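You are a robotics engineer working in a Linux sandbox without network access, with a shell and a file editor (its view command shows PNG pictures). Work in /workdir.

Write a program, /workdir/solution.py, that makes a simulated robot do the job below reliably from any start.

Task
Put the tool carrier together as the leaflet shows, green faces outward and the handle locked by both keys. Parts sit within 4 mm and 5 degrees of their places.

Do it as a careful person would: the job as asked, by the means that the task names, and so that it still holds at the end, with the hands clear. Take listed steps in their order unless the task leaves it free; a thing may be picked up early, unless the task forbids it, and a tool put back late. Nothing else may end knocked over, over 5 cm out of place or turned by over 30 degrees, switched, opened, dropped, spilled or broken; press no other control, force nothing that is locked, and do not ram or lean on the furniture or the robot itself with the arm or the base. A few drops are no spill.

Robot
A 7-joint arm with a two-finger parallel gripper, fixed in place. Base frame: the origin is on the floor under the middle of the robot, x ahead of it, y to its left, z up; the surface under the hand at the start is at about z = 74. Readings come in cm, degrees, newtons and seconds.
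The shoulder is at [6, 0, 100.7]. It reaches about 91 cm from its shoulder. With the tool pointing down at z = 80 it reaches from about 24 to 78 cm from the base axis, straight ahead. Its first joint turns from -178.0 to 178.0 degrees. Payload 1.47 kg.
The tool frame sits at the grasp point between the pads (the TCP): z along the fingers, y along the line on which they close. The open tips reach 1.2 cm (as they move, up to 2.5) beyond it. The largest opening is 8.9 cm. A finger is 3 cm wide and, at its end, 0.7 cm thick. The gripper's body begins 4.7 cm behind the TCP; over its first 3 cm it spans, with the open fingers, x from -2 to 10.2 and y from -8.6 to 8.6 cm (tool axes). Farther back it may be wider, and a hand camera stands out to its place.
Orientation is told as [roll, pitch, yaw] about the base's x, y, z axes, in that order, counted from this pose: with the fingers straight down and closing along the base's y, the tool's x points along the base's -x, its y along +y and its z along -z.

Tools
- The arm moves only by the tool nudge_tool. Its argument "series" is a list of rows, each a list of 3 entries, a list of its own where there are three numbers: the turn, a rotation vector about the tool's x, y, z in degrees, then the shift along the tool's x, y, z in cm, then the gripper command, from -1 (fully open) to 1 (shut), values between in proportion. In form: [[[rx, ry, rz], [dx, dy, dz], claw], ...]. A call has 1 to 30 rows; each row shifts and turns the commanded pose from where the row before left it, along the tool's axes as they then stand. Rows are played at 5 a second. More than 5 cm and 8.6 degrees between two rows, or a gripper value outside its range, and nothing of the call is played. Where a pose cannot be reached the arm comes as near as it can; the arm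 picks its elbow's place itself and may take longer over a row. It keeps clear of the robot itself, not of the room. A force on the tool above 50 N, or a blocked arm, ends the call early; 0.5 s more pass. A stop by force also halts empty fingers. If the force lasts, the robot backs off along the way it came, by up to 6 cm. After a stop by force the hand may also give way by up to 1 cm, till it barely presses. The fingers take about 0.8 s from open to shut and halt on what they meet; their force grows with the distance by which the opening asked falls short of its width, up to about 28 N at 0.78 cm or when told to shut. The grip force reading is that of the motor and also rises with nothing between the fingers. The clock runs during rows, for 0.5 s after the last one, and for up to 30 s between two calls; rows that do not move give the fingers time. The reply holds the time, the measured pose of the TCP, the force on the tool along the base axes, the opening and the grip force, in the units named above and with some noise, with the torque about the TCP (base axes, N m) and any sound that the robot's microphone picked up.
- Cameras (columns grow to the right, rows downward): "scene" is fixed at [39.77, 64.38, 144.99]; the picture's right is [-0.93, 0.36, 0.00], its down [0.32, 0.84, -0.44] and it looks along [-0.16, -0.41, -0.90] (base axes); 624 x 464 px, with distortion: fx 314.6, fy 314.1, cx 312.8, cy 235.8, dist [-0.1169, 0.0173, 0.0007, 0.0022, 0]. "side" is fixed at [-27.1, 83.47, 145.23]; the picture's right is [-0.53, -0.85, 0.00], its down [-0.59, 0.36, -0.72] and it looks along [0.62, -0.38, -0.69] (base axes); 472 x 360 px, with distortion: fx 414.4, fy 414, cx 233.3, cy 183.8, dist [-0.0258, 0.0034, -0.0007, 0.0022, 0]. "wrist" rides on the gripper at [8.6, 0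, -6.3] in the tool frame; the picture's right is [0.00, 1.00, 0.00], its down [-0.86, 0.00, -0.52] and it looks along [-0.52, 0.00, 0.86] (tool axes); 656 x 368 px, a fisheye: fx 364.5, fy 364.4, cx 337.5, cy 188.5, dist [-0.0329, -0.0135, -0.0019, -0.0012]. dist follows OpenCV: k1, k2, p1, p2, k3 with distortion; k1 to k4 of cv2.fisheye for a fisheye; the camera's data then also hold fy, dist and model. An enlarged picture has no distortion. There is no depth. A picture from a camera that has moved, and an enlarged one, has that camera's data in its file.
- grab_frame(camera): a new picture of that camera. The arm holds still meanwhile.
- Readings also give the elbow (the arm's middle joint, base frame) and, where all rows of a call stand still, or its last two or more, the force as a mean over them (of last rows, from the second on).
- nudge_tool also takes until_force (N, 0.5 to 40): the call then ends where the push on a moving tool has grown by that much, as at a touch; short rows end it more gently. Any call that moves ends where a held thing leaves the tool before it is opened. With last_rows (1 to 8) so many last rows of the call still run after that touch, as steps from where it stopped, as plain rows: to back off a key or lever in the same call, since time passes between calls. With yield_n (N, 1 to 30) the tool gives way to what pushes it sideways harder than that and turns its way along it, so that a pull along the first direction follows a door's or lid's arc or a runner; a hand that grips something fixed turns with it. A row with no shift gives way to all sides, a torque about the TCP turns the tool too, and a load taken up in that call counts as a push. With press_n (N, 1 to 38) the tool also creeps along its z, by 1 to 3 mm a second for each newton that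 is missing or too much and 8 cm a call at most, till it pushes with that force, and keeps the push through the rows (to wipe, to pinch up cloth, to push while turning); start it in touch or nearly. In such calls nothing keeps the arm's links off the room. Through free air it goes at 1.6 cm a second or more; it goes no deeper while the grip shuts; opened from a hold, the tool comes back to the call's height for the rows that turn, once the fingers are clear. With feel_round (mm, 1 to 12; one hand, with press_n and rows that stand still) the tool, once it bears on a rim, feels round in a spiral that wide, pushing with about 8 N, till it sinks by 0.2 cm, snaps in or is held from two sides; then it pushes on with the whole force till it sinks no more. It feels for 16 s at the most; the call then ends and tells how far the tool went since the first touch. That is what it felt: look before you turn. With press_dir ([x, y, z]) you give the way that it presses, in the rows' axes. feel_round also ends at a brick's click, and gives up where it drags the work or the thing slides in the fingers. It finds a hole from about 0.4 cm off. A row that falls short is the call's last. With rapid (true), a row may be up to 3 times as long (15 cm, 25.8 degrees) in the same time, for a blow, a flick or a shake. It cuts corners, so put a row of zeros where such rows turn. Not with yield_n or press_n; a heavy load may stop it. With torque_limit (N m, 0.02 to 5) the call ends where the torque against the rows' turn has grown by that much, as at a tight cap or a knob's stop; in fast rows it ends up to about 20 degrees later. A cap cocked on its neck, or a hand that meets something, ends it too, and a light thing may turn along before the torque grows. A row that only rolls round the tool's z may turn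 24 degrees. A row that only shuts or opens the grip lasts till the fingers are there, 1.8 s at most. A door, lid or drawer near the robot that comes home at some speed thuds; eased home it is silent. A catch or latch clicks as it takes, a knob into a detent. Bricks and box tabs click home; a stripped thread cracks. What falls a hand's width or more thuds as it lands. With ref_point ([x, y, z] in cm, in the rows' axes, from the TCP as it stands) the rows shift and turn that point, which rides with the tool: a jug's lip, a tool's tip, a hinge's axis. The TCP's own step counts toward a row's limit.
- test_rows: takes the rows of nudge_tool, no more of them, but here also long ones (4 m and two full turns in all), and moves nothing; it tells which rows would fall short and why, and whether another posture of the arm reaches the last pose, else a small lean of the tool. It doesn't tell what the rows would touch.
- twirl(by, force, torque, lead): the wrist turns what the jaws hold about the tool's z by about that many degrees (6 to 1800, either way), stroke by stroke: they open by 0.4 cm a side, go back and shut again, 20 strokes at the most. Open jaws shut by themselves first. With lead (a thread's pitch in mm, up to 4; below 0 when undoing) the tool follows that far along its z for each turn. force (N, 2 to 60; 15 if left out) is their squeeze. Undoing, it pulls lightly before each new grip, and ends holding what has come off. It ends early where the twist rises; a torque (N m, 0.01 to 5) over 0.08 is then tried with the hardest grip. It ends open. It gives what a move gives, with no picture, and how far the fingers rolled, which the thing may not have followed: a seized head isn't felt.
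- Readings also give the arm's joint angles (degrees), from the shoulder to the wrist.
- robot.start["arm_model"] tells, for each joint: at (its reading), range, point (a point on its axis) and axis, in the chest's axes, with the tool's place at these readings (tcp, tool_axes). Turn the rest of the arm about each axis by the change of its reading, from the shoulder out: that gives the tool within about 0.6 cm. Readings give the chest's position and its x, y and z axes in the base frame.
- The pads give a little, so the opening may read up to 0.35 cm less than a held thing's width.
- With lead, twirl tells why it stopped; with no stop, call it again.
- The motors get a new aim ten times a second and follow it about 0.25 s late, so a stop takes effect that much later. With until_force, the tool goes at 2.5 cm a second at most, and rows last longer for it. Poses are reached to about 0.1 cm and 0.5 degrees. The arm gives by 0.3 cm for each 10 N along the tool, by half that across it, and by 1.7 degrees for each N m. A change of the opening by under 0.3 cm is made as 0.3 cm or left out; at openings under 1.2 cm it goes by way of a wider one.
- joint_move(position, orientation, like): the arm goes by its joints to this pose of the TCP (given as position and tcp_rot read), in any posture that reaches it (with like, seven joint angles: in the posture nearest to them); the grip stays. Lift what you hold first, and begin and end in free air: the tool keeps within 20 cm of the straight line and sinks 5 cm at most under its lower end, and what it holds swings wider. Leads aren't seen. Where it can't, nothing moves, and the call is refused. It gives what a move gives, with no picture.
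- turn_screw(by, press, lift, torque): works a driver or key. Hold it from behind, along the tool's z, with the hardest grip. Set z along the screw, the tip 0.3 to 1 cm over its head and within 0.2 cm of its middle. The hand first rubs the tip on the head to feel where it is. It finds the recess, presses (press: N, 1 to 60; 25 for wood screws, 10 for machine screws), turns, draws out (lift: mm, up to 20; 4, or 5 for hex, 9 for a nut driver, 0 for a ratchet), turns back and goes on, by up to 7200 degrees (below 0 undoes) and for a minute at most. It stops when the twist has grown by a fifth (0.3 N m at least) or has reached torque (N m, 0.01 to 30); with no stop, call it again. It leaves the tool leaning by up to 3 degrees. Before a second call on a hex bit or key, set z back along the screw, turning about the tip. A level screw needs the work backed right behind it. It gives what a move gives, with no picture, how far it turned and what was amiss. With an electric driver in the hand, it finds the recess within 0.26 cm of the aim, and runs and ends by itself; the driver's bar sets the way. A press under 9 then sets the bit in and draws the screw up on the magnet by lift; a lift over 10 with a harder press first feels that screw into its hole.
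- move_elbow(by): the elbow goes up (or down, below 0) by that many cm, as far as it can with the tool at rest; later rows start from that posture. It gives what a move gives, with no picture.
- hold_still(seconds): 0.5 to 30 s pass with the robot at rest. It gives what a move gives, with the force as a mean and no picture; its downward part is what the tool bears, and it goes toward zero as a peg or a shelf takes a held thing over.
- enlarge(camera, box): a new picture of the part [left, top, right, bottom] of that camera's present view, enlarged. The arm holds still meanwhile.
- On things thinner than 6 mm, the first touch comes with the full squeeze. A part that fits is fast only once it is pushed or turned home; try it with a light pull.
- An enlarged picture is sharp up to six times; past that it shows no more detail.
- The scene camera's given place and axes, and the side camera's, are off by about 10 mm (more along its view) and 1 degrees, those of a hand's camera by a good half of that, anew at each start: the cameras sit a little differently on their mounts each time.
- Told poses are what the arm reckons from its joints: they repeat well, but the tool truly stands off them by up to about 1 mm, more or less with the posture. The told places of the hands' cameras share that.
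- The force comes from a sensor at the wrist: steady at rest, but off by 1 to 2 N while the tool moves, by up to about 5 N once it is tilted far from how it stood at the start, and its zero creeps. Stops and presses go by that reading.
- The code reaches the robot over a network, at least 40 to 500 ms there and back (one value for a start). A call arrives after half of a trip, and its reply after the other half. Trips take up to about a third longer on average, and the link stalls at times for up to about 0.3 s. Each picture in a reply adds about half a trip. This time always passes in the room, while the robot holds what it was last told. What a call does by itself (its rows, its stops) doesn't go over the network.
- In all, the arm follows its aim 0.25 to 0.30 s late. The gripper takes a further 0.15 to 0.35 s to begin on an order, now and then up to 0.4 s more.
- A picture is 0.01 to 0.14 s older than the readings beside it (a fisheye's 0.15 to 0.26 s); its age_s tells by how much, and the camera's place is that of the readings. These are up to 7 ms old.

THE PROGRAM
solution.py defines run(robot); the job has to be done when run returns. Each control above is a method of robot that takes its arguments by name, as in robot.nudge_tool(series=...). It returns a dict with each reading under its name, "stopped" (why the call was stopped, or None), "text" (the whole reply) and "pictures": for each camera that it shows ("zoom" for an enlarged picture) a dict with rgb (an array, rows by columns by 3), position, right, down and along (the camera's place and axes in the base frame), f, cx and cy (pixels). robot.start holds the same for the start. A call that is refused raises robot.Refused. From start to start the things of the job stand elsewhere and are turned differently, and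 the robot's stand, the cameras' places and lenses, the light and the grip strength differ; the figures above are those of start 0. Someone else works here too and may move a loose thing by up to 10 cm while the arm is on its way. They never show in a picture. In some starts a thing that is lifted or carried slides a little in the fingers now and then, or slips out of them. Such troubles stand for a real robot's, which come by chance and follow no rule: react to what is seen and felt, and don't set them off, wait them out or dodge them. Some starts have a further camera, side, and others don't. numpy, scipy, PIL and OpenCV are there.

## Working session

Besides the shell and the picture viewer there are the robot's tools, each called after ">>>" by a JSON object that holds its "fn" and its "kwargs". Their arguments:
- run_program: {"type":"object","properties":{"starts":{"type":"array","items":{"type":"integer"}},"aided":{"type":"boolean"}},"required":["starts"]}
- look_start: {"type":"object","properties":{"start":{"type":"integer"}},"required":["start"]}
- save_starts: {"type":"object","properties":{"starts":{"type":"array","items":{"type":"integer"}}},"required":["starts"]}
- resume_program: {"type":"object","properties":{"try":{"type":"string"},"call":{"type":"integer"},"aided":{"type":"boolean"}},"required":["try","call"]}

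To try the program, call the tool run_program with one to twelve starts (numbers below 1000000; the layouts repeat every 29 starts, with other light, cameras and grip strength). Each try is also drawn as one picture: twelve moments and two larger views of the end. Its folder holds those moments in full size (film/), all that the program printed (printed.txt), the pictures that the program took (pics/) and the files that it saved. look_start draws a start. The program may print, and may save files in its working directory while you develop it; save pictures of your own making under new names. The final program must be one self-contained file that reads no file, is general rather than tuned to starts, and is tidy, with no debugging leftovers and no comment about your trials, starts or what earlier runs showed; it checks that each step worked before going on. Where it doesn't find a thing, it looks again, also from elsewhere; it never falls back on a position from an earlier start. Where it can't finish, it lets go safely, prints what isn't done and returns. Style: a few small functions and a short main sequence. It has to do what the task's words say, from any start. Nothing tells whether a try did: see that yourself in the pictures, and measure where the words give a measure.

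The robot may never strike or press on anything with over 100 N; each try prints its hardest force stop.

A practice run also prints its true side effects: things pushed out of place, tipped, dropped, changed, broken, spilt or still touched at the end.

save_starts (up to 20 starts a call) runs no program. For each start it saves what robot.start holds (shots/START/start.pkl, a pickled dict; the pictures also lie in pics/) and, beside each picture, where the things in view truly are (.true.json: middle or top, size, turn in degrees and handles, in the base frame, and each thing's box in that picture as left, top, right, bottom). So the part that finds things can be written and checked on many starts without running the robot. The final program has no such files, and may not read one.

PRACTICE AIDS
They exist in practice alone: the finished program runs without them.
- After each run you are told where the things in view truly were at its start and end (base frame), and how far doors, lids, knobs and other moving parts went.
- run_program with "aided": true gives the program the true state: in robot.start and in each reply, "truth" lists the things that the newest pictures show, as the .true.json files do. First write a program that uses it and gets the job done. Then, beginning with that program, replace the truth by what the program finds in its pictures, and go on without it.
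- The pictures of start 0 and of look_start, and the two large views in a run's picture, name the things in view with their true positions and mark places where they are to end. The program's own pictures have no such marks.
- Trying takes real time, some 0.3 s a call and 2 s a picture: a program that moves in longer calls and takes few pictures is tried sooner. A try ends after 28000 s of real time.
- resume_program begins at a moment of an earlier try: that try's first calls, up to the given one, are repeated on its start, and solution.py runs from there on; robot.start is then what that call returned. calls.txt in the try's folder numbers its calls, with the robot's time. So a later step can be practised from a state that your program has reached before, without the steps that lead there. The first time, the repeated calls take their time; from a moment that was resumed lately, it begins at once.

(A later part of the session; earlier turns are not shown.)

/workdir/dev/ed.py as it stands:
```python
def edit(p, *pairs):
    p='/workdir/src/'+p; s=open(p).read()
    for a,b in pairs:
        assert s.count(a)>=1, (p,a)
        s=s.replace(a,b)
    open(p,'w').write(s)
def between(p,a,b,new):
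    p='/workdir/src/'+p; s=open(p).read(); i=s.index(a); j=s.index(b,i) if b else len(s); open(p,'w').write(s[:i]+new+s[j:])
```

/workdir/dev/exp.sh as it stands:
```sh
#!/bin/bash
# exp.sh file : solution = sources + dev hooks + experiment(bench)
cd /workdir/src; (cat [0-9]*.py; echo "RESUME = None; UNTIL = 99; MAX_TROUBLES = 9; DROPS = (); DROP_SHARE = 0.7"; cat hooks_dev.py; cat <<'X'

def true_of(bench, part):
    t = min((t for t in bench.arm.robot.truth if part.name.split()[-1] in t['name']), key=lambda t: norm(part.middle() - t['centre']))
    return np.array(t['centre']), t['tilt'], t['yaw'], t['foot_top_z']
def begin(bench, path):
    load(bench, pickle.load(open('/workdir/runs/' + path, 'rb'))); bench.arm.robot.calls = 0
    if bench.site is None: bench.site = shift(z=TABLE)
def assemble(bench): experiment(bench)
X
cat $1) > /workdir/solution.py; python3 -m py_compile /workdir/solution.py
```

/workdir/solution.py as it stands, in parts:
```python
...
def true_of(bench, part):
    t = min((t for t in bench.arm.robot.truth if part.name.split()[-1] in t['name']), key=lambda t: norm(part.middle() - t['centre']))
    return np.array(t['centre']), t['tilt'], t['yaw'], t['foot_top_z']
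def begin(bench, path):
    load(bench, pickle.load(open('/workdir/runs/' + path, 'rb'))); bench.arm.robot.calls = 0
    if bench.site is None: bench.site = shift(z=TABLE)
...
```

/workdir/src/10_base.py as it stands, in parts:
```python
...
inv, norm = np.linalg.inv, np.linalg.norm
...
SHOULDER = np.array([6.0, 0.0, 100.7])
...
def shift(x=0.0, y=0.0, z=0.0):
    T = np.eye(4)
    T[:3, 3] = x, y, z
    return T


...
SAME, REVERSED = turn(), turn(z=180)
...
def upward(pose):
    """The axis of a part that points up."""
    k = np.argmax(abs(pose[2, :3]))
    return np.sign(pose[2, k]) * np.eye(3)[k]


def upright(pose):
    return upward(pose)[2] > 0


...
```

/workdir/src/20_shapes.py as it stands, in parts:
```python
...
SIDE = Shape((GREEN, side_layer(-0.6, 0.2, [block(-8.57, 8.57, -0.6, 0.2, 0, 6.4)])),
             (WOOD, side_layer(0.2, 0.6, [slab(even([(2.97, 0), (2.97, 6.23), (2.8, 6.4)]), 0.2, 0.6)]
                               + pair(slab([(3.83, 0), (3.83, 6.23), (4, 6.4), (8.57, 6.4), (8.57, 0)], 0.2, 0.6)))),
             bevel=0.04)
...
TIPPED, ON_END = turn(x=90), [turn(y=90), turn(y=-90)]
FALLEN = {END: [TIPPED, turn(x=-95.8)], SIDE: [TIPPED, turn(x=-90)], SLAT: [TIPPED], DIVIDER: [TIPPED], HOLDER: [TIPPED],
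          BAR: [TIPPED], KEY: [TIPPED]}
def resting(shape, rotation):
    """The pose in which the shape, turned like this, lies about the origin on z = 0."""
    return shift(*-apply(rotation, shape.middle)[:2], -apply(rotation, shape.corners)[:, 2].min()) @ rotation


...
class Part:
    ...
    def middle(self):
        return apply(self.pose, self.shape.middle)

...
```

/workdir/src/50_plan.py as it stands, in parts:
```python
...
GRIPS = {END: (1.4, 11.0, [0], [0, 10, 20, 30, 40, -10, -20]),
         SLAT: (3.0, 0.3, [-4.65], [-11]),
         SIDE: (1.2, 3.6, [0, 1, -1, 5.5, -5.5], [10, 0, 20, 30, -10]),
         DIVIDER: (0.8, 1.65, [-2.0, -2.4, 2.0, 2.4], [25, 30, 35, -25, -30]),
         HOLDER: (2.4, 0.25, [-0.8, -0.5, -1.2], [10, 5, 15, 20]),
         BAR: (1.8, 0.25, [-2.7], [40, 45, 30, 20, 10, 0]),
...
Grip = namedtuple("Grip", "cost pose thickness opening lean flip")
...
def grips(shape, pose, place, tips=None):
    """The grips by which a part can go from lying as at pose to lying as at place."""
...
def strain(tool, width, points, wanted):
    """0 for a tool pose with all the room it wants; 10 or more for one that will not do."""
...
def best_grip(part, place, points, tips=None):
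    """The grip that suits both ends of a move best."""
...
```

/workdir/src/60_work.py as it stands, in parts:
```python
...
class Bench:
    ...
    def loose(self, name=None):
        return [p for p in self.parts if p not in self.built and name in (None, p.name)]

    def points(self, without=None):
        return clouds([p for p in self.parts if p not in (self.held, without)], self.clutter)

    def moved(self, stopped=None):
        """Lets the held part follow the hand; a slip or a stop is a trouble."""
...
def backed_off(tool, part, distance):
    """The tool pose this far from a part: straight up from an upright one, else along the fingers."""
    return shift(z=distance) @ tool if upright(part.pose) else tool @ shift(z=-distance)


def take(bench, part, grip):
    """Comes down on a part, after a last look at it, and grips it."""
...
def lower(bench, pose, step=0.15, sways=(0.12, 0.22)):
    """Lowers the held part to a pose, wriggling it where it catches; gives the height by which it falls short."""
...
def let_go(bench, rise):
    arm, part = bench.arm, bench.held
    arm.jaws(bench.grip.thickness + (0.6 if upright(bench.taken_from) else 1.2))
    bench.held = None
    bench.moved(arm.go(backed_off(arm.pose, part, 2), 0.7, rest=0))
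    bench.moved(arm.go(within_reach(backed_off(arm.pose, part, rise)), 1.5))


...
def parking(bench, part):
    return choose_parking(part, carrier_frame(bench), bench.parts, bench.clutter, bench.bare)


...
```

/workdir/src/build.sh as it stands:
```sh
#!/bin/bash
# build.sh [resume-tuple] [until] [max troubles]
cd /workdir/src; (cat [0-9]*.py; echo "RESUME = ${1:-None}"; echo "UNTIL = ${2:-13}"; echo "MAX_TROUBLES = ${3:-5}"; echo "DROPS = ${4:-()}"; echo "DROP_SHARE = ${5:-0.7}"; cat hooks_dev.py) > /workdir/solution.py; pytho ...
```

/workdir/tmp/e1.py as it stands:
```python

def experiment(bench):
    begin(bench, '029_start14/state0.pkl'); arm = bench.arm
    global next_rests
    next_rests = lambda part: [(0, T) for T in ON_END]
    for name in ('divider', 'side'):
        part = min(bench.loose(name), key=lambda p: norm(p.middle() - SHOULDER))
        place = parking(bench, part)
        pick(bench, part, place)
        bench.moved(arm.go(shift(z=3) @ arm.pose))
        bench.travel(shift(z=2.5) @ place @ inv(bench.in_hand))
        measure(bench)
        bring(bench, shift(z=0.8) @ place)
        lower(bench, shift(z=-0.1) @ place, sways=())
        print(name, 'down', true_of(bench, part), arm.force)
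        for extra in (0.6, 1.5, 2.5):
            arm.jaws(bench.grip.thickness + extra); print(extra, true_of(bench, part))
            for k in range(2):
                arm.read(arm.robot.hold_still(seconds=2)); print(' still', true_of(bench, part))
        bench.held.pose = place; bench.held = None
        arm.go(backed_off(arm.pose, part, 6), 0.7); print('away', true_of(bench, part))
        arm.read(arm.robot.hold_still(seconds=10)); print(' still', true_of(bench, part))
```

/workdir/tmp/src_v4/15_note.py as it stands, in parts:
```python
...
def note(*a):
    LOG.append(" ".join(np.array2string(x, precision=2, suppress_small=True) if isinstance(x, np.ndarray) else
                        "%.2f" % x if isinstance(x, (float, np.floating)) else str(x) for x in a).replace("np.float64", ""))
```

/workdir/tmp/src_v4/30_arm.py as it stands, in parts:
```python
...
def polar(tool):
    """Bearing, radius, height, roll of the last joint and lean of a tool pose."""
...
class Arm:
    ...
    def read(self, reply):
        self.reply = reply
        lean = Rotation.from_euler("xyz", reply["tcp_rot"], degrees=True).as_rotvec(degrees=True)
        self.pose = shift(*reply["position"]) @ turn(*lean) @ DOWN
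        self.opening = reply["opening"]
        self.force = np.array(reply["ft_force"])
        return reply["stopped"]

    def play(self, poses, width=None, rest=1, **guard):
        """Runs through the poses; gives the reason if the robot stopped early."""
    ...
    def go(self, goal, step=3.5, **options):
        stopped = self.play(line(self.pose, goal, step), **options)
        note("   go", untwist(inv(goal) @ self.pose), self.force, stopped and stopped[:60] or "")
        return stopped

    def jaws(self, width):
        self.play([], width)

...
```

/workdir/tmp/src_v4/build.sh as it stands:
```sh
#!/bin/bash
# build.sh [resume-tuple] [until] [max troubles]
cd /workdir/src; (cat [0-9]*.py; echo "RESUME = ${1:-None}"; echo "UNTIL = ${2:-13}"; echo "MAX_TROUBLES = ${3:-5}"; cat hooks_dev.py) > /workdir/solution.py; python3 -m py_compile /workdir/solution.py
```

View /workdir/runs/035_start14/film.png

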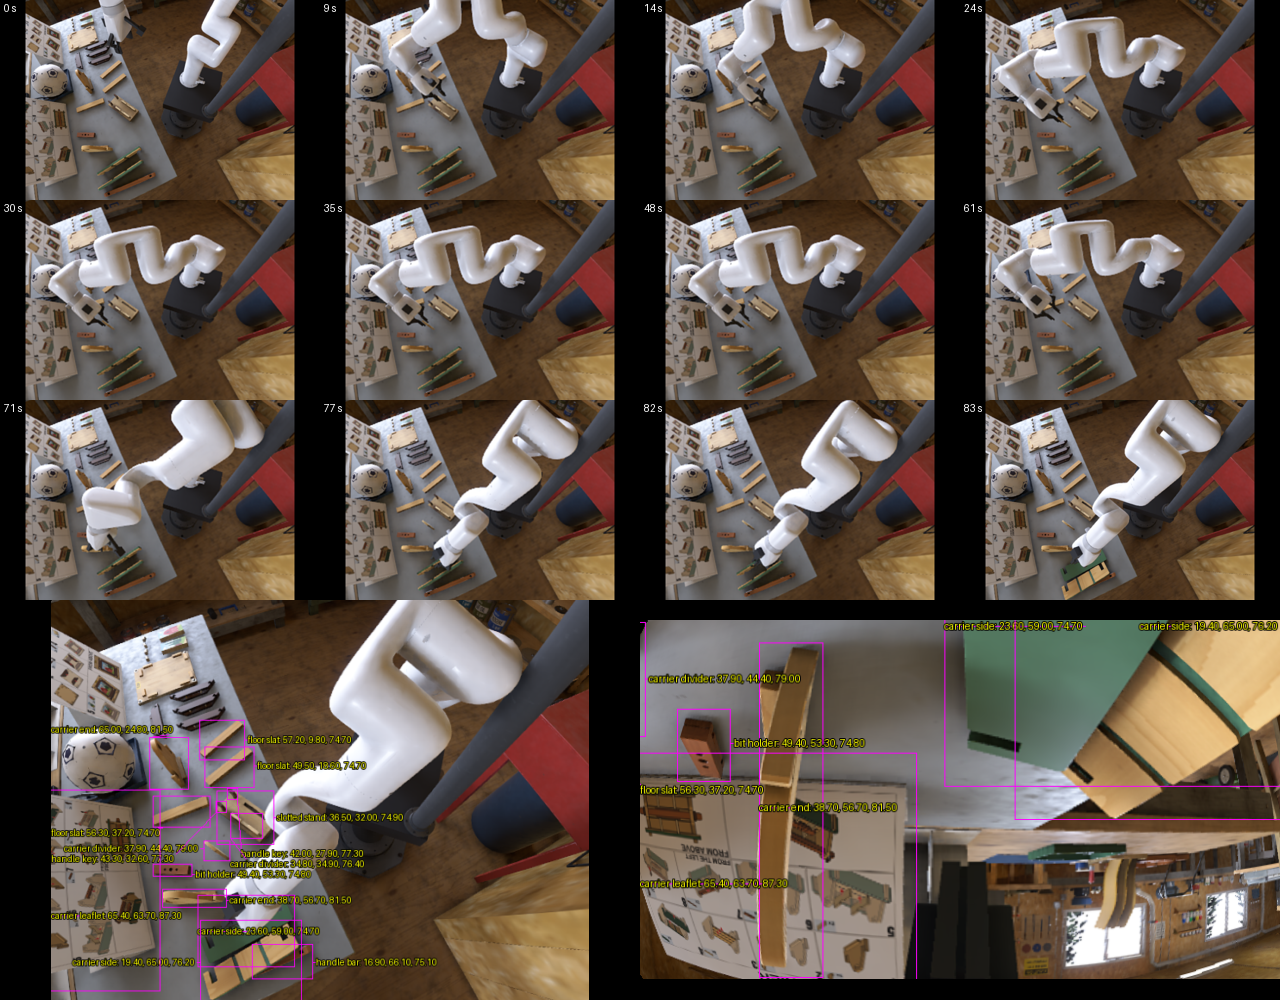

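```bash
cd /workdir; sed -i "s/for name in ('divider', 'side'):/GRIPS[SIDE] = (1.2, 1.0) + GRIPS[SIDE][2:]\n    for name in ('side',):/" tmp/e1.py; dev/exp.sh /workdir/tmp/e1.py
```

```text
(no output)
```

>>> {"fn": "run_program", "kwargs": {"starts": [14], "aided": true}}

```text
start 14: the program ran to its end; ended at 18 s after 5 calls; force stops 0; side effects: tt side0 is still touched; picture: runs/036_start14/film.png
truly, at the start (base frame, cm): carrier end middle [38.7, 56.7, 81.5], turned -65.0 degrees; carrier end middle [65.0, 24.8, 81.5], turned -132.0 degrees; floor slat middle [57.2, 9.8, 74.7], turned 70.0 degrees; floor slat middle [56.3, 37.2, 74.7], turned 42.0 degrees; floor slat middle [49.5, 18.6, 74.7], turned 65.0 degrees; carrier side middle [25.2, 57.8, 77.2], turned 53.0 degrees; carrier divider middle [33.5, 30.3, 76.4], turned 74.0 degrees; handle key middle [42.0, 27.9, 77.3], turned 74.0 degrees; carrier side middle [21.9, 63.2, 77.2], turned -126.0 degrees; carrier divider middle [34.8, 34.9, 76.4], turned 74.0 degrees; handle key middle [43.3, 32.6, 77.3], turned 74.0 degrees; bit holder middle [49.4, 53.3, 74.8], turned 21.0 degrees; handle bar middle [16.9, 66.1, 75.1], turned 43.0 degrees; slotted stand middle [36.5, 32.0, 74.9], turned -16.0 degrees; walnut rail middle [68.0, 5.1, 74.9], turned 44.0 degrees
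truly, at the end (base frame, cm): carrier end middle [38.7, 56.7, 81.5], turned -65.0 degrees; carrier end middle [65.0, 24.8, 81.5], turned -132.0 degrees; floor slat middle [57.2, 9.8, 74.7], turned 70.0 degrees; floor slat middle [56.3, 37.2, 74.7], turned 42.0 degrees; floor slat middle [49.5, 18.6, 74.7], turned 65.0 degrees; carrier side middle [25.2, 57.8, 77.2], turned 53.0 degrees; carrier divider middle [33.5, 30.3, 76.4], turned 74.0 degrees; handle key middle [42.0, 27.9, 77.3], turned 74.0 degrees; carrier side middle [21.9, 63.2, 77.2], turned -126.0 degrees; carrier divider middle [34.8, 34.9, 76.4], turned 74.0 degrees; handle key middle [43.3, 32.6, 77.3], turned 74.0 degrees; bit holder middle [49.4, 53.3, 74.8], turned 21.0 degrees; handle bar middle [16.9, 66.1, 75.1], turned 43.0 degrees; slotted stand middle [36.5, 32.0, 74.9], turned -16.0 degrees; carrier leaflet middle [65.4, 63.7, 87.3], turned -46.0 degrees
y", line 1216, in take
    raise Trouble(f"the fingers did not get round the {part.name}")
<run_path>.Trouble: the fingers did not get round the side
```

```bash
cd /workdir; tail -14 runs/036_start14/log.txt | head -6 | cut -c1-200; sed -i "s/(1.2, 1.0) +/(1.2, 2.9) +/" tmp/e1.py; dev/exp.sh /workdir/tmp/e1.py
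```

```text
    ~~~~~~~~^^^^^^^
  File "solution.py", line 1747, in assemble
    def assemble(bench): experiment(bench)
                         ~~~~~~~~~~^^^^^^^
  File "solution.py", line 1757, in experiment
    pick(bench, part, place)
```

>>> {"fn": "run_program", "kwargs": {"starts": [14], "aided": true}}

```text
start 14: the program ran to its end; ended at 64 s after 23 calls; force stops 0; side effects: none; picture: runs/037_start14/film.png
truly, at the start (base frame, cm): carrier end middle [38.7, 56.7, 81.5], turned -65.0 degrees; carrier end middle [65.0, 24.8, 81.5], turned -132.0 degrees; floor slat middle [57.2, 9.8, 74.7], turned 70.0 degrees; floor slat middle [56.3, 37.2, 74.7], turned 42.0 degrees; floor slat middle [49.5, 18.6, 74.7], turned 65.0 degrees; carrier side middle [25.2, 57.8, 77.2], turned 53.0 degrees; carrier divider middle [33.5, 30.3, 76.4], turned 74.0 degrees; handle key middle [42.0, 27.9, 77.3], turned 74.0 degrees; carrier side middle [21.9, 63.2, 77.2], turned -126.0 degrees; carrier divider middle [34.8, 34.9, 76.4], turned 74.0 degrees; handle key middle [43.3, 32.6, 77.3], turned 74.0 degrees; bit holder middle [49.4, 53.3, 74.8], turned 21.0 degrees; handle bar middle [16.9, 66.1, 75.1], turned 43.0 degrees; slotted stand middle [36.5, 32.0, 74.9], turned -16.0 degrees; walnut rail middle [68.0, 5.1, 74.9], turned 44.0 degrees
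truly, at the end (base frame, cm): carrier end middle [38.7, 56.7, 81.5], turned -65.0 degrees; carrier end middle [65.0, 24.8, 81.5], turned -132.0 degrees; floor slat middle [57.2, 9.8, 74.7], turned 70.0 degrees; floor slat middle [56.3, 37.2, 74.7], turned 42.0 degrees; floor slat middle [49.5, 18.6, 74.7], turned 65.0 degrees; carrier side middle [24.6, 44.8, 85.4], turned -59.0 degrees; carrier divider middle [33.5, 30.3, 76.4], turned 74.0 degrees; handle key middle [42.0, 27.9, 77.3], turned 74.0 degrees; carrier side middle [21.9, 63.2, 77.2], turned -126.0 degrees; carrier divider middle [34.8, 34.9, 76.4], turned 74.0 degrees; handle key middle [43.3, 32.6, 77.3], turned 74.0 degrees; bit holder middle [49.4, 53.3, 74.8], turned 21.0 degrees; handle bar middle [16.9, 66.1, 75.1], turned 43.0 degrees; slotted stand middle [36.5, 32.0, 74.9], turned -16.0 degrees
side down (array([24.6, 44.8, 85.4]), 90, 114.0, [74.0, 96.8]) [1.6 1.1 0.3]
0.6 (array([24.6, 44.8, 85.4]), 90, -59.0, [74.0, 96.8])
 still (array([24.6, 44.8, 85.4]), 90, -59.0, [74.0, 96.8])
 still (array([24.6, 44.8, 85.4]), 90, -59.0, [74.0, 96.8])
1.5 (array([24.6, 44.8, 85.4]), 90, -59.0, [74.0, 96.8])
 still (array([24.6, 44.8, 85.4]), 90, -59.0, [74.0, 96.8])
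 still (array([24.6, 44.8, 85.4]), 90, -59.0, [74.0, 96.8])
2.5 (array([24.6, 44.8, 85.4]), 90, -59.0, [74.0, 96.8])
 still (array([24.6, 44.8, 85.4]), 90, -59.0, [74.0, 96.8])
 still (array([24.6, 44.8, 85.4]), 90, -59.0, [74.0, 96.8])
away (array([24.6, 44.8, 85.4]), 90, -59.0, [74.0, 96.8])
 still (array([24.6, 44.8, 85.4]), 90, -59.0, [74.0, 96.8])
Not done: end, end, slat, slat, slat, side, side, divider, divider, bit holder, handle bar, key, key
```

```bash
cd /workdir; grep "pick\|measure\|lower" runs/037_start14/log.txt | cut -c1-200; cat > tmp/e2.py <<'E'

def experiment(bench):
    begin(bench, '029_start14/state0.pkl'); arm = bench.arm
    GRIPS[SIDE] = (1.2, 2.9) + GRIPS[SIDE][2:]
    global next_rests
    next_rests = lambda part: [(0, T) for T in ON_END]
    part = min(bench.loose('side'), key=lambda p: norm(p.middle() - SHOULDER))
    part.pose = parking(bench, part)
    arm.width = 3.7; arm.read(arm.robot.hold_still(seconds=0.5))
    print(part.middle(), true_of(bench, part))
    bench.moved(arm.go(shift(z=18) @ arm.pose))
    for variant in ('step', 'step', 'step', 'quick', 'quick', 'quick'):
        opts = [(best_grip(part, resting(SIDE, T), bench.points(part)), T) for T in FALLEN[SIDE]]
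        rows = [(c + strain(part.pose @ g, w + 2, bench.points(part), 2.0), g, w) for T in FALLEN[SIDE] for c, g, w in grips(SIDE, part.pose, T)]
        c, g, w = min(rows, key=lambda r: r[0]); grip = Grip(c, g, w, w + 2, 0, SAME)
        note('GRIP', c, polar(part.pose @ g))
        place = part.pose
        take(bench, part, grip)
        bench.moved(arm.go(shift(z=1) @ arm.pose, 0.5))
        lower(bench, shift(z=-0.1) @ place, sways=())
        print(variant, 'down', true_of(bench, part)[0], arm.force, arm.opening, arm.reply['grasp_force'])
        if variant == 'step':
            w = arm.opening
            for d in (-0.5, -0.17, 0.17, 0.55):
                arm.play([], w + d, rest=3); print('  ', d, arm.opening, arm.reply['grasp_force'], true_of(bench, part)[0])
        arm.jaws(w + 1.2); print('  open', true_of(bench, part)[0])
        arm.read(arm.robot.hold_still(seconds=1)); print('  still', true_of(bench, part)[0])
        if true_of(bench, part)[0][2] < 84: return
        bench.held.pose = place; bench.held = None
        arm.go(backed_off(arm.pose, part, 8.5), 1)
E
dev/exp.sh /workdir/tmp/e2.py
```

```text
pick side 0.62 [-0.69  0.    5.78] [0. 0. 1.] [-1. -0. -0.] 3.20 0 [ 71.91  60.26  79.76 161.5  -14.28 -42.68] [ 69.02  46.28  86.09 -31.6  -23.58 -38.33]
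  measure 0.00 [ 0. -0.  0.  0.  0. -0.] carrier  #2
  lower [-0.03 -0.08 -0.04 -0.01 -0.01  0.07] [1.6 1.1 0.3]
```

>>> {"fn": "resume_program", "kwargs": {"try": "037_start14", "call": 23, "aided": true}}

```text
start 14: the program ran to its end; ended at 202 s after 74 calls; force stops 0; side effects: none; picture: runs/038_start14/film.png
truly, at the start (base frame, cm): carrier end middle [38.7, 56.7, 81.5], turned -65.0 degrees; carrier end middle [65.0, 24.8, 81.5], turned -132.0 degrees; floor slat middle [57.2, 9.8, 74.7], turned 70.0 degrees; floor slat middle [56.3, 37.2, 74.7], turned 42.0 degrees; floor slat middle [49.5, 18.6, 74.7], turned 65.0 degrees; carrier side middle [25.2, 57.8, 77.2], turned 53.0 degrees; carrier divider middle [33.5, 30.3, 76.4], turned 74.0 degrees; handle key middle [42.0, 27.9, 77.3], turned 74.0 degrees; carrier side middle [21.9, 63.2, 77.2], turned -126.0 degrees; carrier divider middle [34.8, 34.9, 76.4], turned 74.0 degrees; handle key middle [43.3, 32.6, 77.3], turned 74.0 degrees; bit holder middle [49.4, 53.3, 74.8], turned 21.0 degrees; handle bar middle [16.9, 66.1, 75.1], turned 43.0 degrees; slotted stand middle [36.5, 32.0, 74.9], turned -16.0 degrees; walnut rail middle [68.0, 5.1, 74.9], turned 44.0 degrees
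truly, at the end (base frame, cm): carrier end middle [38.7, 56.7, 81.5], turned -65.0 degrees; carrier end middle [65.0, 24.8, 81.5], turned -132.0 degrees; floor slat middle [57.2, 9.8, 74.7], turned 70.0 degrees; floor slat middle [56.3, 37.2, 74.7], turned 42.0 degrees; floor slat middle [49.5, 18.6, 74.7], turned 65.0 degrees; carrier side middle [24.7, 44.7, 85.4], turned -57.0 degrees; carrier divider middle [33.5, 30.3, 76.4], turned 74.0 degrees; handle key middle [42.0, 27.9, 77.3], turned 74.0 degrees; carrier side middle [21.9, 63.2, 77.2], turned -126.0 degrees; carrier divider middle [34.8, 34.9, 76.4], turned 74.0 degrees; handle key middle [43.3, 32.6, 77.3], turned 74.0 degrees; bit holder middle [49.4, 53.3, 74.8], turned 21.0 degrees; handle bar middle [16.9, 66.1, 75.1], turned 43.0 degrees; slotted stand middle [36.5, 32.0, 74.9], turned -16.0 degrees; carrier leaflet middle [65.4, 63.7, 87.3], turned -46.0 degrees
[24.62059733 44.78306996 85.4       ] (array([24.6, 44.8, 85.4]), 90, -59.0, [74.0, 96.8])
step down [24.6 44.7 85.4] [1.  0.4 0.1] 6.39 27.8
   -0.5 6.39 16.8 [24.6 44.7 85.4]
   -0.17 6.39 16.7 [24.6 44.7 85.4]
   0.17 6.56 0.1 [24.6 44.7 85.4]
   0.55 6.95 0.0 [24.6 44.7 85.4]
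  open [24.6 44.7 85.4]
  still [24.6 44.7 85.4]
step down [24.7 44.7 85.4] [0.9 0.  0. ] 6.39 27.6
   -0.5 6.39 17.1 [24.7 44.7 85.4]
   -0.17 6.39 17.3 [24.7 44.7 85.4]
   0.17 6.6 0.0 [24.7 44.7 85.4]
   0.55 6.92 0.1 [24.7 44.7 85.4]
  open [24.7 44.7 85.4]
  still [24.7 44.7 85.4]
step down [24.6 44.7 85.4] [ 0.7 -0.3 -0.5] 6.39 28.0
   -0.5 6.39 16.6 [24.6 44.6 85.4]
   -0.17 6.39 16.9 [24.6 44.6 85.4]
   0.17 6.56 0.1 [24.6 44.6 85.4]
   0.55 6.95 0.0 [24.6 44.6 85.4]
  open [24.6 44.6 85.4]
  still [24.6 44.6 85.4]
quick down [24.7 44.7 85.4] [ 0.9 -0.2  0. ] 6.39 28.2
  open [24.7 44.7 85.4]
  still [24.7 44.7 85.4]
quick down [24.7 44.7 85.4] [1.4 0.  0.8] 6.39 27.5
  open [24.8 44.7 85.4]
  still [24.8 44.7 85.4]
quick down [24.7 44.7 85.4] [ 0.9 -0.1  0. ] 6.39 28.0
  open [24.8 44.6 85.4]
  still [24.7 44.7 85.4]
Not done: end, end, slat, slat, slat, side, side, divider, divider, bit holder, handle bar, key, key
```

```bash
cd /workdir; cp -r src tmp/src_v5; PYTHONPATH=dev python3 - <<'E'
from ed import *
edit('60_work.py', ("""    arm.jaws(bench.grip.thickness + (0.6 if upright(bench.taken_from) else 1.2))
""", """    if upward(part.pose)[0]:
        # A part that stands on end topples at the least jerk.
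        for width in arm.opening + np.array([-0.17, 0.17, 0.55]):
            arm.jaws(width)
    arm.jaws(bench.grip.thickness + (0.6 if upright(bench.taken_from) else 1.2))
"""))
E
src/build.sh None 13 4
```

```text
(no output)
```

>>> {"fn": "run_program", "kwargs": {"starts": [15,16,17,19,20,21], "aided": true}}

```text
start 15: the program ran to its end; ended at 695 s after 315 calls; force stops 0; side effects: none; picture: runs/039_start15/film.png
truly, at the start (base frame, cm): carrier end middle [39.1, 55.7, 81.5], turned -30.0 degrees; carrier end middle [66.2, 33.4, 81.5], turned -163.0 degrees; floor slat middle [50.3, 33.2, 74.7], turned -48.0 degrees; floor slat middle [56.4, 22.3, 74.7], turned 46.0 degrees; floor slat middle [61.4, 13.1, 74.7], turned 28.0 degrees; carrier side middle [30.7, 58.7, 77.2], turned 44.0 degrees; carrier divider middle [33.2, 34.2, 76.4], turned 48.0 degrees; handle key middle [39.8, 28.4, 77.3], turned 48.0 degrees; carrier side middle [28.3, 66.8, 77.2], turned -124.0 degrees; carrier divider middle [36.4, 37.8, 76.4], turned 48.0 degrees; handle key middle [43.0, 32.0, 77.3], turned 48.0 degrees; bit holder middle [51.9, 51.0, 74.8], turned -8.0 degrees; handle bar middle [20.2, 73.5, 75.1], turned 52.0 degrees; slotted stand middle [36.6, 34.4, 74.9], turned -42.0 degrees
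truly, at the end (base frame, cm): carrier end middle [56.1, 39.9, 81.5], turned -69.0 degrees; carrier end middle [62.2, 23.9, 81.5], turned 111.0 degrees; floor slat middle [57.6, 31.3, 75.9], turned -69.0 degrees; floor slat middle [54.3, 30.1, 75.5], turned 111.0 degrees; floor slat middle [60.5, 32.4, 75.9], turned -69.0 degrees; carrier side middle [30.7, 58.7, 77.2], turned 44.0 degrees; carrier divider middle [33.2, 34.2, 76.4], turned 48.0 degrees; handle key middle [39.8, 28.4, 77.3], turned 48.0 degrees; carrier side middle [28.3, 66.8, 77.2], turned -124.0 degrees; carrier divider middle [36.4, 37.8, 76.4], turned 48.0 degrees; handle key middle [43.0, 32.0, 77.3], turned 48.0 degrees; bit holder middle [51.9, 51.0, 74.8], turned -8.0 degrees; handle bar middle [20.2, 73.5, 75.1], turned 52.0 degrees; slotted stand middle [36.6, 34.4, 74.9], turned -42.0 degrees; soccer ball middle [88.5, 31.9, 84.2], turned -56.0 degrees; walnut rail middle [71.6, 8.6, 74.9], turned 44.0 degrees
Step 5: the slat does not sit in its place.
Step 5: the slat is not in the fingers.
Step 5: the slat was not found.
Step 5: the slat was not found.

start 16: the program ran to its end; ended at 802 s after 378 calls; force stops 0; side effects: none; picture: runs/039_start16/film.png
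truly, at the start (base frame, cm): carrier end middle [30.9, 59.3, 81.5], turned -77.0 degrees; carrier end middle [63.0, 39.2, 81.5], turned -130.0 degrees; floor slat middle [47.0, 52.2, 74.7], turned -142.0 degrees; floor slat middle [44.5, 29.5, 74.7], turned 45.0 degrees; floor slat middle [52.7, 24.7, 74.7], turned 57.0 degrees; carrier side middle [21.7, 62.3, 77.2], turned 40.0 degrees; carrier divider middle [21.7, 43.9, 76.4], turned 55.0 degrees; handle key middle [28.9, 38.9, 77.3], turned 55.0 degrees; carrier side middle [15.0, 66.4, 77.2], turned -140.0 degrees; carrier divider middle [24.5, 47.9, 76.4], turned 55.0 degrees; handle key middle [31.7, 42.8, 77.3], turned 55.0 degrees; bit holder middle [42.3, 35.8, 74.8], turned 40.0 degrees; handle bar middle [17.7, 79.4, 75.1], turned -132.0 degrees; slotted stand middle [25.1, 44.5, 74.9], turned -35.0 degrees
truly, at the end (base frame, cm): carrier end middle [62.0, 25.0, 81.5], turned 102.0 degrees; carrier end middle [58.4, 41.8, 81.5], turned -78.0 degrees; floor slat middle [60.2, 33.4, 75.9], turned -78.0 degrees; floor slat middle [57.2, 32.7, 75.9], turned 102.0 degrees; floor slat middle [63.2, 34.0, 75.9], turned -78.0 degrees; carrier side middle [65.3, 34.5, 77.2], turned 102.0 degrees; carrier divider middle [60.9, 30.1, 78.5], turned 102.0 degrees; handle key middle [58.0, 43.6, 87.5], turned -78.0 degrees; carrier side middle [55.1, 32.3, 77.2], turned -78.0 degrees; carrier divider middle [59.5, 36.7, 78.5], turned 102.0 degrees; handle key middle [62.4, 23.2, 87.5], turned -78.0 degrees; bit holder middle [60.2, 33.4, 80.0], turned -78.0 degrees; handle bar middle [60.2, 33.4, 86.8], turned -78.0 degrees; walnut rail middle [64.5, 15.7, 74.9], turned 44.0 degrees; soccer ball middle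 [79.4, 48.0, 84.2], turned -61.0 degrees; walnut rail middle [70.2, 10.0, 74.9], turned 46.0 degrees
The tool carrier is together and its handle is locked.

start 17: the program ran to its end; ended at 981 s after 445 calls; force stops 0; side effects: none; picture: runs/039_start17/film.png
truly, at the start (base frame, cm): carrier end middle [31.3, 58.2, 81.5], turned -52.0 degrees; carrier end middle [62.1, 35.2, 81.5], turned -111.0 degrees; floor slat middle [42.4, 45.5, 74.7], turned -171.0 degrees; floor slat middle [44.3, 28.9, 74.7], turned -114.0 degrees; floor slat middle [54.9, 18.6, 74.7], turned 56.0 degrees; carrier side middle [14.0, 59.3, 77.2], turned 53.0 degrees; carrier divider middle [23.8, 38.3, 76.4], turned 60.0 degrees; handle key middle [31.4, 33.9, 77.3], turned 60.0 degrees; carrier side middle [16.5, 68.8, 77.2], turned -137.0 degrees; carrier divider middle [26.2, 42.4, 76.4], turned 60.0 degrees; handle key middle [33.8, 38.0, 77.3], turned 60.0 degrees; bit holder middle [33.9, 68.3, 74.8], turned 45.0 degrees; handle bar middle [16.1, 77.0, 75.1], turned 54.0 degrees; slotted stand middle [27.1, 39.2, 74.9], turned -30.0 degrees
truly, at the end (base frame, cm): carrier end middle [40.7, 50.3, 81.5], turned -22.0 degrees; carrier end middle [56.7, 43.8, 81.5], turned 158.0 degrees; floor slat middle [47.6, 44.2, 75.9], turned -22.0 degrees; floor slat middle [48.7, 47.0, 75.9], turned 158.0 degrees; floor slat middle [49.8, 49.8, 75.9], turned 158.0 degrees; carrier side middle [50.7, 51.8, 77.2], turned 158.0 degrees; carrier divider middle [45.6, 48.3, 78.5], turned 158.0 degrees; handle key middle [39.0, 51.0, 87.5], turned -22.0 degrees; carrier side middle [46.7, 42.1, 77.2], turned -22.0 degrees; carrier divider middle [51.9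, 45.8, 78.5], turned 158.0 degrees; handle key middle [58.4, 43.1, 87.5], turned 158.0 degrees; bit holder middle [48.7, 47.1, 80.0], turned 158.0 degrees; handle bar middle [48.7, 47.0, 86.8], turned -22.0 degrees; slotted stand middle [27.1, 39.2, 74.9], turned -30.0 degrees; soccer ball middle [81.8, 44.5, 84.2], turned -46.0 degrees; carrier leaflet middle [49.5, 79.8, 87.3], turned -49.0 degrees
truly, parts that move: third grey pliers jaw turns from 0 (shut) to 28 (open) degrees: 27.4 at the start, 27.4 to 27.4 on the way, 27.4 at the end
Step 13: the key slipped out of the fingers.
The tool carrier is together and its handle is locked.

start 19: the program ran to its end; ended at 845 s after 382 calls; force stops 0; side effects: none; picture: runs/039_start19/film.png
truly, at the start (base frame, cm): carrier end middle [33.2, 54.5, 81.5], turned -56.0 degrees; carrier end middle [63.0, 45.1, 81.5], turned -138.0 degrees; floor slat middle [50.1, 21.3, 74.7], turned 47.0 degrees; floor slat middle [60.1, 18.2, 74.7], turned 44.0 degrees; floor slat middle [53.5, 37.1, 74.7], turned -117.0 degrees; carrier side middle [21.7, 54.7, 77.2], turned 41.0 degrees; carrier divider middle [31.4, 30.5, 76.4], turned 69.0 degrees; handle key middle [39.6, 27.4, 77.3], turned 69.0 degrees; carrier side middle [16.8, 58.9, 77.2], turned -130.0 degrees; carrier divider middle [33.1, 35.0, 76.4], turned 69.0 degrees; handle key middle [41.3, 31.9, 77.3], turned 69.0 degrees; bit holder middle [38.6, 46.7, 74.8], turned 118.0 degrees; handle bar middle [14.1, 66.3, 75.1], turned 41.0 degrees; walnut rail middle [68.0, 5.1, 74.9], turned 44.0 degrees; slotted stand middle [34.5, 31.9, 74.9], turned -21.0 degrees; walnut rail middle [73.7, -0.6, 74.9], turned 46.0 degrees
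truly, at the end (base frame, cm): carrier end middle [65.2, 14.2, 81.5], turned 89.0 degrees; carrier end middle [65.6, 31.4, 81.5], turned -91.0 degrees; floor slat middle [68.5, 22.8, 75.9], turned -91.0 degrees; floor slat middle [65.4, 22.8, 75.9], turned -92.0 degrees; floor slat middle [62.4, 22.9, 75.9], turned 88.0 degrees; carrier side middle [60.2, 22.9, 77.2], turned -91.0 degrees; carrier divider middle [65.5, 26.3, 78.5], turned 89.0 degrees; handle key middle [65.2, 12.4, 87.5], turned -91.0 degrees; carrier side middle [70.7, 22.8, 77.2], turned 89.0 degrees; carrier divider middle [65.3, 19.5, 78.5], turned 89.0 degrees; handle key middle [65.7, 33.4, 87.5], turned -91.0 degrees; bit holder middle [65.4, 22.8, 80.0], turned 87.0 degrees; handle bar middle [65.4, 22.9, 86.8], turned -91.0 degrees; soccer ball middle [82.8, 33.3, 84.2], turned -36.0 degrees; walnut rail middle [68.0, 5.1, 74.9], turned 44.0 degrees; walnut rail middle [85.0, 10.7, 74.9], turned -44.0 degrees
truly, parts that move: third grey pliers jaw turns from 0 (shut) to 28 (open) degrees: 13.1 at the start, 13.1 to 13.1 on the way, 13.1 at the end
The tool carrier is together and its handle is locked.

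start 20: the program ran to its end; ended at 1594 s after 708 calls; force stops 0; side effects: none; picture: runs/039_start20/film.png
truly, at the start (base frame, cm): carrier end middle [41.2, 54.0, 81.5], turned -42.0 degrees; carrier end middle [69.0, 31.6, 81.5], turned -119.0 degrees; floor slat middle [52.1, 21.9, 74.7], turned 66.0 degrees; floor slat middle [56.8, 45.1, 74.7], turned -4.0 degrees; floor slat middle [64.1, 14.5, 74.7], turned 34.0 degrees; carrier side middle [25.0, 58.8, 77.2], turned 37.0 degrees; carrier divider middle [29.8, 38.5, 76.4], turned 37.0 degrees; handle key middle [35.1, 31.5, 77.3], turned 37.0 degrees; carrier side middle [19.3, 63.5, 77.2], turned -137.0 degrees; carrier divider middle [33.6, 41.4, 76.4], turned 37.0 degrees; handle key middle [38.9, 34.4, 77.3], turned 37.0 degrees; bit holder middle [46.4, 31.5, 74.8], turned 57.0 degrees; handle bar middle [27.8, 52.5, 75.1], turned 48.0 degrees
truly, at the end (base frame, cm): carrier end middle [56.9, 41.4, 81.5], turned 148.0 degrees; carrier end middle [42.2, 50.4, 81.5], turned -32.0 degrees; floor slat middle [49.6, 46.0, 75.9], turned -32.0 degrees; floor slat middle [48.0, 43.4, 75.9], turned 148.0 degrees; floor slat middle [51.1, 48.5, 75.9], turned -32.0 degrees; carrier side middle [46.8, 41.4, 77.2], turned -32.0 degrees; carrier divider middle [52.4, 44.1, 78.5], turned 148.0 degrees; handle key middle [58.5, 40.5, 87.5], turned 148.0 degrees; carrier side middle [52.3, 50.3, 77.2], turned 148.0 degrees; carrier divider middle [46.6, 47.7, 78.5], turned 148.0 degrees; handle key middle [40.7, 51.4, 87.4], turned -32.0 degrees; bit holder middle [49.5, 45.8, 80.0], turned 148.0 degrees; handle bar middle [49.5, 45.9, 86.7], turned -32.0 degrees; slotted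 stand middle [33.1, 38.0, 74.9], turned -53.0 degrees; carrier leaflet middle [63.9, 69.9, 87.3], turned -37.0 degrees; soccer ball middle [83.3, 43.4, 84.2], turned -71.0 degrees
Step 3: the slat did not go in.
Step 6: the side did not go in.
Step 6: the side did not go in.
The tool carrier is together and its handle is locked.

start 21: the program ran to its end; ended at 619 s after 261 calls; force stops 1, the hardest at 50 N; side effects: tt end1 is still touched; picture: runs/039_start21/film.png
truly, at the start (base frame, cm): carrier end middle [52.8, 25.2, 81.5], turned -106.0 degrees; carrier end middle [57.4, -13.9, 81.5], turned -154.0 degrees; floor slat middle [59.7, 14.8, 74.7], turned 174.0 degrees; floor slat middle [42.5, -0.1, 74.7], turned 29.0 degrees; floor slat middle [42.0, -13.1, 74.7], turned -8.0 degrees; carrier side middle [41.3, 38.2, 77.2], turned 4.0 degrees; carrier divider middle [37.2, 26.1, 76.4], turned 0.0 degrees; handle key middle [37.1, 17.3, 77.3], turned 0.0 degrees; carrier side middle [42.2, 43.4, 77.2], turned -178.0 degrees; carrier divider middle [42.0, 26.1, 76.4], turned 0.0 degrees; handle key middle [41.9, 17.3, 77.3], turned 0.0 degrees; bit holder middle [61.4, -0.5, 74.8], turned 163.0 degrees; handle bar middle [52.8, 48.9, 75.1], turned 9.0 degrees; slotted stand middle [39.6, 23.7, 74.9], turned -90.0 degrees
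truly, at the end (base frame, cm): carrier end middle [56.1, -7.7, 81.5], turned -119.0 degrees; carrier end middle [47.7, -23.0, 81.5], turned 61.0 degrees; floor slat middle [59.7, 14.8, 74.7], turned 174.0 degrees; floor slat middle [42.5, -0.1, 74.7], turned 29.0 degrees; floor slat middle [66.3, 5.1, 74.7], turned -25.0 degrees; carrier side middle [41.3, 38.2, 77.2], turned 4.0 degrees; carrier divider middle [37.2, 26.1, 76.4], turned 0.0 degrees; handle key middle [37.1, 17.3, 77.3], turned 0.0 degrees; carrier side middle [42.2, 43.4, 77.2], turned -178.0 degrees; carrier divider middle [42.0, 26.1, 76.4], turned 0.0 degrees; handle key middle [41.9, 17.3, 77.3], turned 0.0 degrees; bit holder middle [61.4, -0.5, 74.8], turned 163.0 degrees; handle bar middle [52.8, 48.9, 75.1], turned 9.0 degrees; walnut rail middle [41.7, -29.5, 74.9], turned -1.0 degrees; walnut rail middle [41.7, -37.5, 74.9], turned 1.0 degrees; walnut rail middle [57.7, -37.5, 74.9], turned -89.0 degrees
Step 1: stopped in row 2: the force on the tool passed its limit at 50 N (the readings are from after the stop); the commanded pose is now the measured one.
Step 2: the end did not come down.
Step 2: the end did not come down.
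Step 2: the end did not come down.
```

```bash
cd /workdir; grep -v "confirm\|detect\|   also" runs/039_start21/log.txt | sed 's/  */ /g' | cut -c1-190 | head -90
```

```text
 go [ 0.01 -0.05 -0.01 0. 0. 0. ] [ 0.2 0.1 -0.1] 
 elbow [-29.0, 10.8, -1.1, 92.0, 0.1, 46.4, -0.2]
 elbow [62.5, -2.7, 5.4, 94.9, -14.2, 87.3, 88.6]
tour 1 call 36
mount [ 0.14 0.1 0.02 0.29 -0.38 -0.06] 14
== state 0 call 36 time 80.70 cpu 12
site 3.16 8.30 [ 52.01 -15.35] 61.55 1
ends [((8.3), (0.0))]
parking 16.96 10
pick slat 0.00 [4.18 0. 3.04] [0. 0. 1.] [0. 0. 1.] 5.00 0 [-21.54 34.33 77.05 13.68 -2.6 10.69] [ 6.9 56.92 77.04 -32.1 5.85 9.32]
 sight slat 0.85 [ 0.05 0.02 0. 0. 0. -0. ] #1
 go [ 0.02 -0.02 0.03 0.17 -0. -0.15] [-0.1 -0.2 0.1] 
 go [-0.07 0.05 -0. 0.17 -0. -0.15] [0.1 0. 0. ] 
 grip 3.00 3.00 [ 0.1 -0.2 0.1]
 go [ 0.05 -0.03 0.03 -0. -0. -0. ] [ 0.2 0. -0.5] 
 measure 0.80 [0.04 0.01 0.02 0. 0.06 0.01] carrier #2
 truth floor slat [ 0.02 -0.05 0.02] tilt 0 z [ 0.05 -0.01]
 go [-0. -0.01 0.03 0.12 0.16 0.09] [-0.1 0. -0.2] 
 go [ 0.03 0.04 -0.04 0.24 0.16 0.18] [ 0.1 0. -0.2] 
 STOP 47 stopped in row 8: the force on the tool changed by as much as was asked; the commanded pos
 go [-0.04 -0.02 -0.11 0.22 0.16 0.09] [ 0.2 -0.3 0.3] stopped in row 8: the force on the tool changed by as much a
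 lower [ 0.01 -0.02 0.13 -0.2 0.16 -0.13] [ 0.2 -0.3 0.3]
 go [-0.06 0.01 0.02 -0.1 0. -0. ] [-0.2 0. -0.3] 
 go [ 0. 0.04 -0.03 0.12 0.1 0.1 ] [-0.1 -0.2 -0.1] 
pick end 0.00 [ 0. 0. 13.53] [0. 0. 1.] [0. 0. 1.] 3.40 0 [-14.62 53.91 87.55 130.8 -0. 0.01] [-29.51 47.77 87.53 1.05 0. 0. ]
 sight end 0.85 [-0. 0.03 0. 0.01 -0. -0.11] #3
 go [ 0.02 -0.06 0.03 -0.21 -0.11 0.17] [ 0.1 -0.2 -0.1] 
 go [ 0.03 0.05 0.05 -0.21 -0.11 0.17] [ 0. -0.1 -0.1] 
 grip 1.40 1.40 [ 0. -0.2 -0.1]
 go [ 0.02 -0.02 -0. 0. -0. -0. ] [ 0. 0. -1.] 
 measure 0.51 [ 0.01 -0.01 -0.01 -0.01 0.03 0. ] carrier #4
 truth carrier end [-0.37 -0. -2.53] tilt 0 z [-2.5 -2.53]
 go [ 0.06 0. -1. 0.11 0.54 -0.16] [-5. 3.2 20.3] 
 STOP 61 stopped in row 2: the force on the tool passed its limit at 50 N (the readings are from af
 go [ 0.13 0.04 -1.52 0.21 0.74 -0.16] [-1.1 0.9 2.8] stopped in row 2: the force on the tool passed its limit at 
TROUBLE 0 stopped in row 2: the force on the tool passed its limit at 50 N (the readings a
== state T1 call 61 time 152.40 cpu 15
 go [ 0.1 -0.05 -0.04 -0.1 0.1 -0. ] [-0.1 0.1 -1.3] 
 STOP 63 stopped in row 12: the held thing left the tool; the commanded pose is now the measured on
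 go [-0.05 -0.05 -0.02 -0.1 0.1 0.1 ] [ 0.1 0.1 -0.2] 
 elbow [63.3, 12.1, 21.9, 91.4, -6.9, 46.6, 4.3]
 elbow [-15.9, 11.5, -23.6, 92.4, 7.2, 46.1, -4.4]
 elbow [-33.7, 11.8, -26.2, 92.1, 7.8, 46.4, -4.9]
 elbow [51.3, -2.7, 9.0, 94.8, -13.5, 87.2, 88.0]
tour 2 call 102
mount [ 0.15 0.07 0.04 0.26 -0.38 -0.05] 14
== state 0 call 102 time 247.30 cpu 26
site 1.16 7.14 [ 52.01 -15.35] 61.55 0
site 1.47 18.30 [ 55.25 -15.05] 73.01 0
site 1.95 8.53 [ 56.43 -16.31] 92.08 0
site 2.14 7.64 [ 54.8 -10.91] 57.40 1
ends [((7.1), (0.0)), ((7.6), (0.0)), ((8.5), (0.0))]
pick end 0.00 [ 0. 0. 13.53] [0. 0. 1.] [0. 0. 1.] 3.40 0 [ 28.81 53.72 87.54 -44.39 -0.01 0. ] [ -8.1 50.94 87.53 -20.36 0. 0. ]
 sight end 0.85 [ 0.05 0.05 0. 0. 0. -0. ] #5
 go [ 0.05 -0. -0.03 0.01 0.09 -0.08] [ 0.1 0. -0.2] 
 go [ 0.02 0.02 0.08 0.01 0.09 -0.08] [ 0.4 0.2 -0.3] 
 grip 1.40 1.40 [ 0.4 0.3 -0.2]
 go [-0.02 0.02 0.03 -0.1 0. 0. ] [ 0.3 0.1 -1.1] 
 measure 0.86 [ 0. -0.01 0. -0.06 -0.06 -0.02] carrier #6
 truth carrier end [ 0.05 0.04 -0.01] tilt 0 z [ 0. -0.01]
 go [-0.06 -0.02 -0.01 0.16 -0.05 0.07] [ 0.4 0. -1. ] 
 go [ 0.01 -0.02 -0.05 0.16 -0.05 0.07] [ 0.1 0.1 -0.9] 
 go [ 0.02 -0.03 -0.1 0.16 -0.05 0.07] [-0.1 0.4 1.8] 
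 lower [-0. -0.07 0.1 -0.16 -0.05 -0.07] [-0.1 0.4 1.8]
 go [ 0. -0.01 0.05 -0. 0.1 -0. ] [ 0.2 0.1 -0.3] 
 go [ 0.05 0.01 0.02 -0. 0. -0. ] [ 0.4 0.2 -0.2] 
 elbow [-62.3, -19.2, 31.8, 134.2, 41.2, 49.3, -70.7]
 refit end 4 8 4 8 [-0. -0. -0. -0. -0. -0.01] 
 inspect end 0.79 moved [-0.06 -0.08 0.01 -0.09 0. -0.16] off [ 0. 0. 0. 0. -0. 0.] #7
== state 1 call 121 time 303.10 cpu 32
pick end 0.00 [ 0. 0. 13.53] [0. 0. 1.] [0. 0. 1.] 3.40 0 [-22.37 52.62 87.52 38.81 -0.01 -0.01] [-29.8 47.79 87.5 1.19 0.09 0. ]
 sight end 0.84 [-0.06 -0.01 0. 0.02 -0. -0.23] #8
 go [-0.02 0.04 -0.11 -0.21 -0.11 -0.09] [ 0.3 0.2 -0.1] 
 go [-0.08 -0.01 0.01 -0.21 -0.11 -0.09] [ 0.2 0.2 -0.3] 
 grip 1.40 1.40 [ 0.3 0.3 -0.2]
 go [ 0.06 0.09 0. 0. 0. -0. ] [ 0.3 0.1 -0.4] 
 refit end 4 8 4 8 [-0. 0. 0. 0. -0. -0.] 
 measure 0.41 [-0.06 0.02 -0.01 0.02 0.34 -0.02] carrier [-0. 0. -0. -0. 0. -0.] #9
 truth carrier end [ 0.22 -0.06 -2.31] tilt 0 z [-2.25 -2.33]
 go [ 0.13 -0.07 -0.88 -0.51 0.45 0.11] [-5.9 3.8 15.9] 
 go [ 0.4 -0.04 -0.74 -0.11 0.55 0.01] [-3.5 2.1 25.3] 
 STOP 132 stopped in row 5: the force on the tool changed by as much as was asked; the commanded pos
 go [ 0.28 0.02 -1.39 0.19 0.35 0. ] [ 0.3 0.2 -0.3] stopped in row 5: the force on the tool changed by as much a
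 lower [ 0.37 0.02 1.39 0.19 -0.35 -0.01] [ 0.3 0.2 -0.3]
TROUBLE 1 the end did not come down
== state T2 call 132 time 325.70 cpu 32
 go [-0.06 0.04 -0.08 -0.1 -0.3 0. ] [ 0.2 0. -1.3] 
 refit end 4 8 4 8 [-0. 0.03 0. -0. -0. 0.17] 
 measure 0.65 [ 0.14 0.09 -0.01 0.07 -0.15 -0.01] carrier [ 0.04 -0.02 0. -0. 0. -0. ] #10
 truth carrier end [ 0.29 -0.1 -1.09] tilt 1 z [-1.11 -1.01]
```

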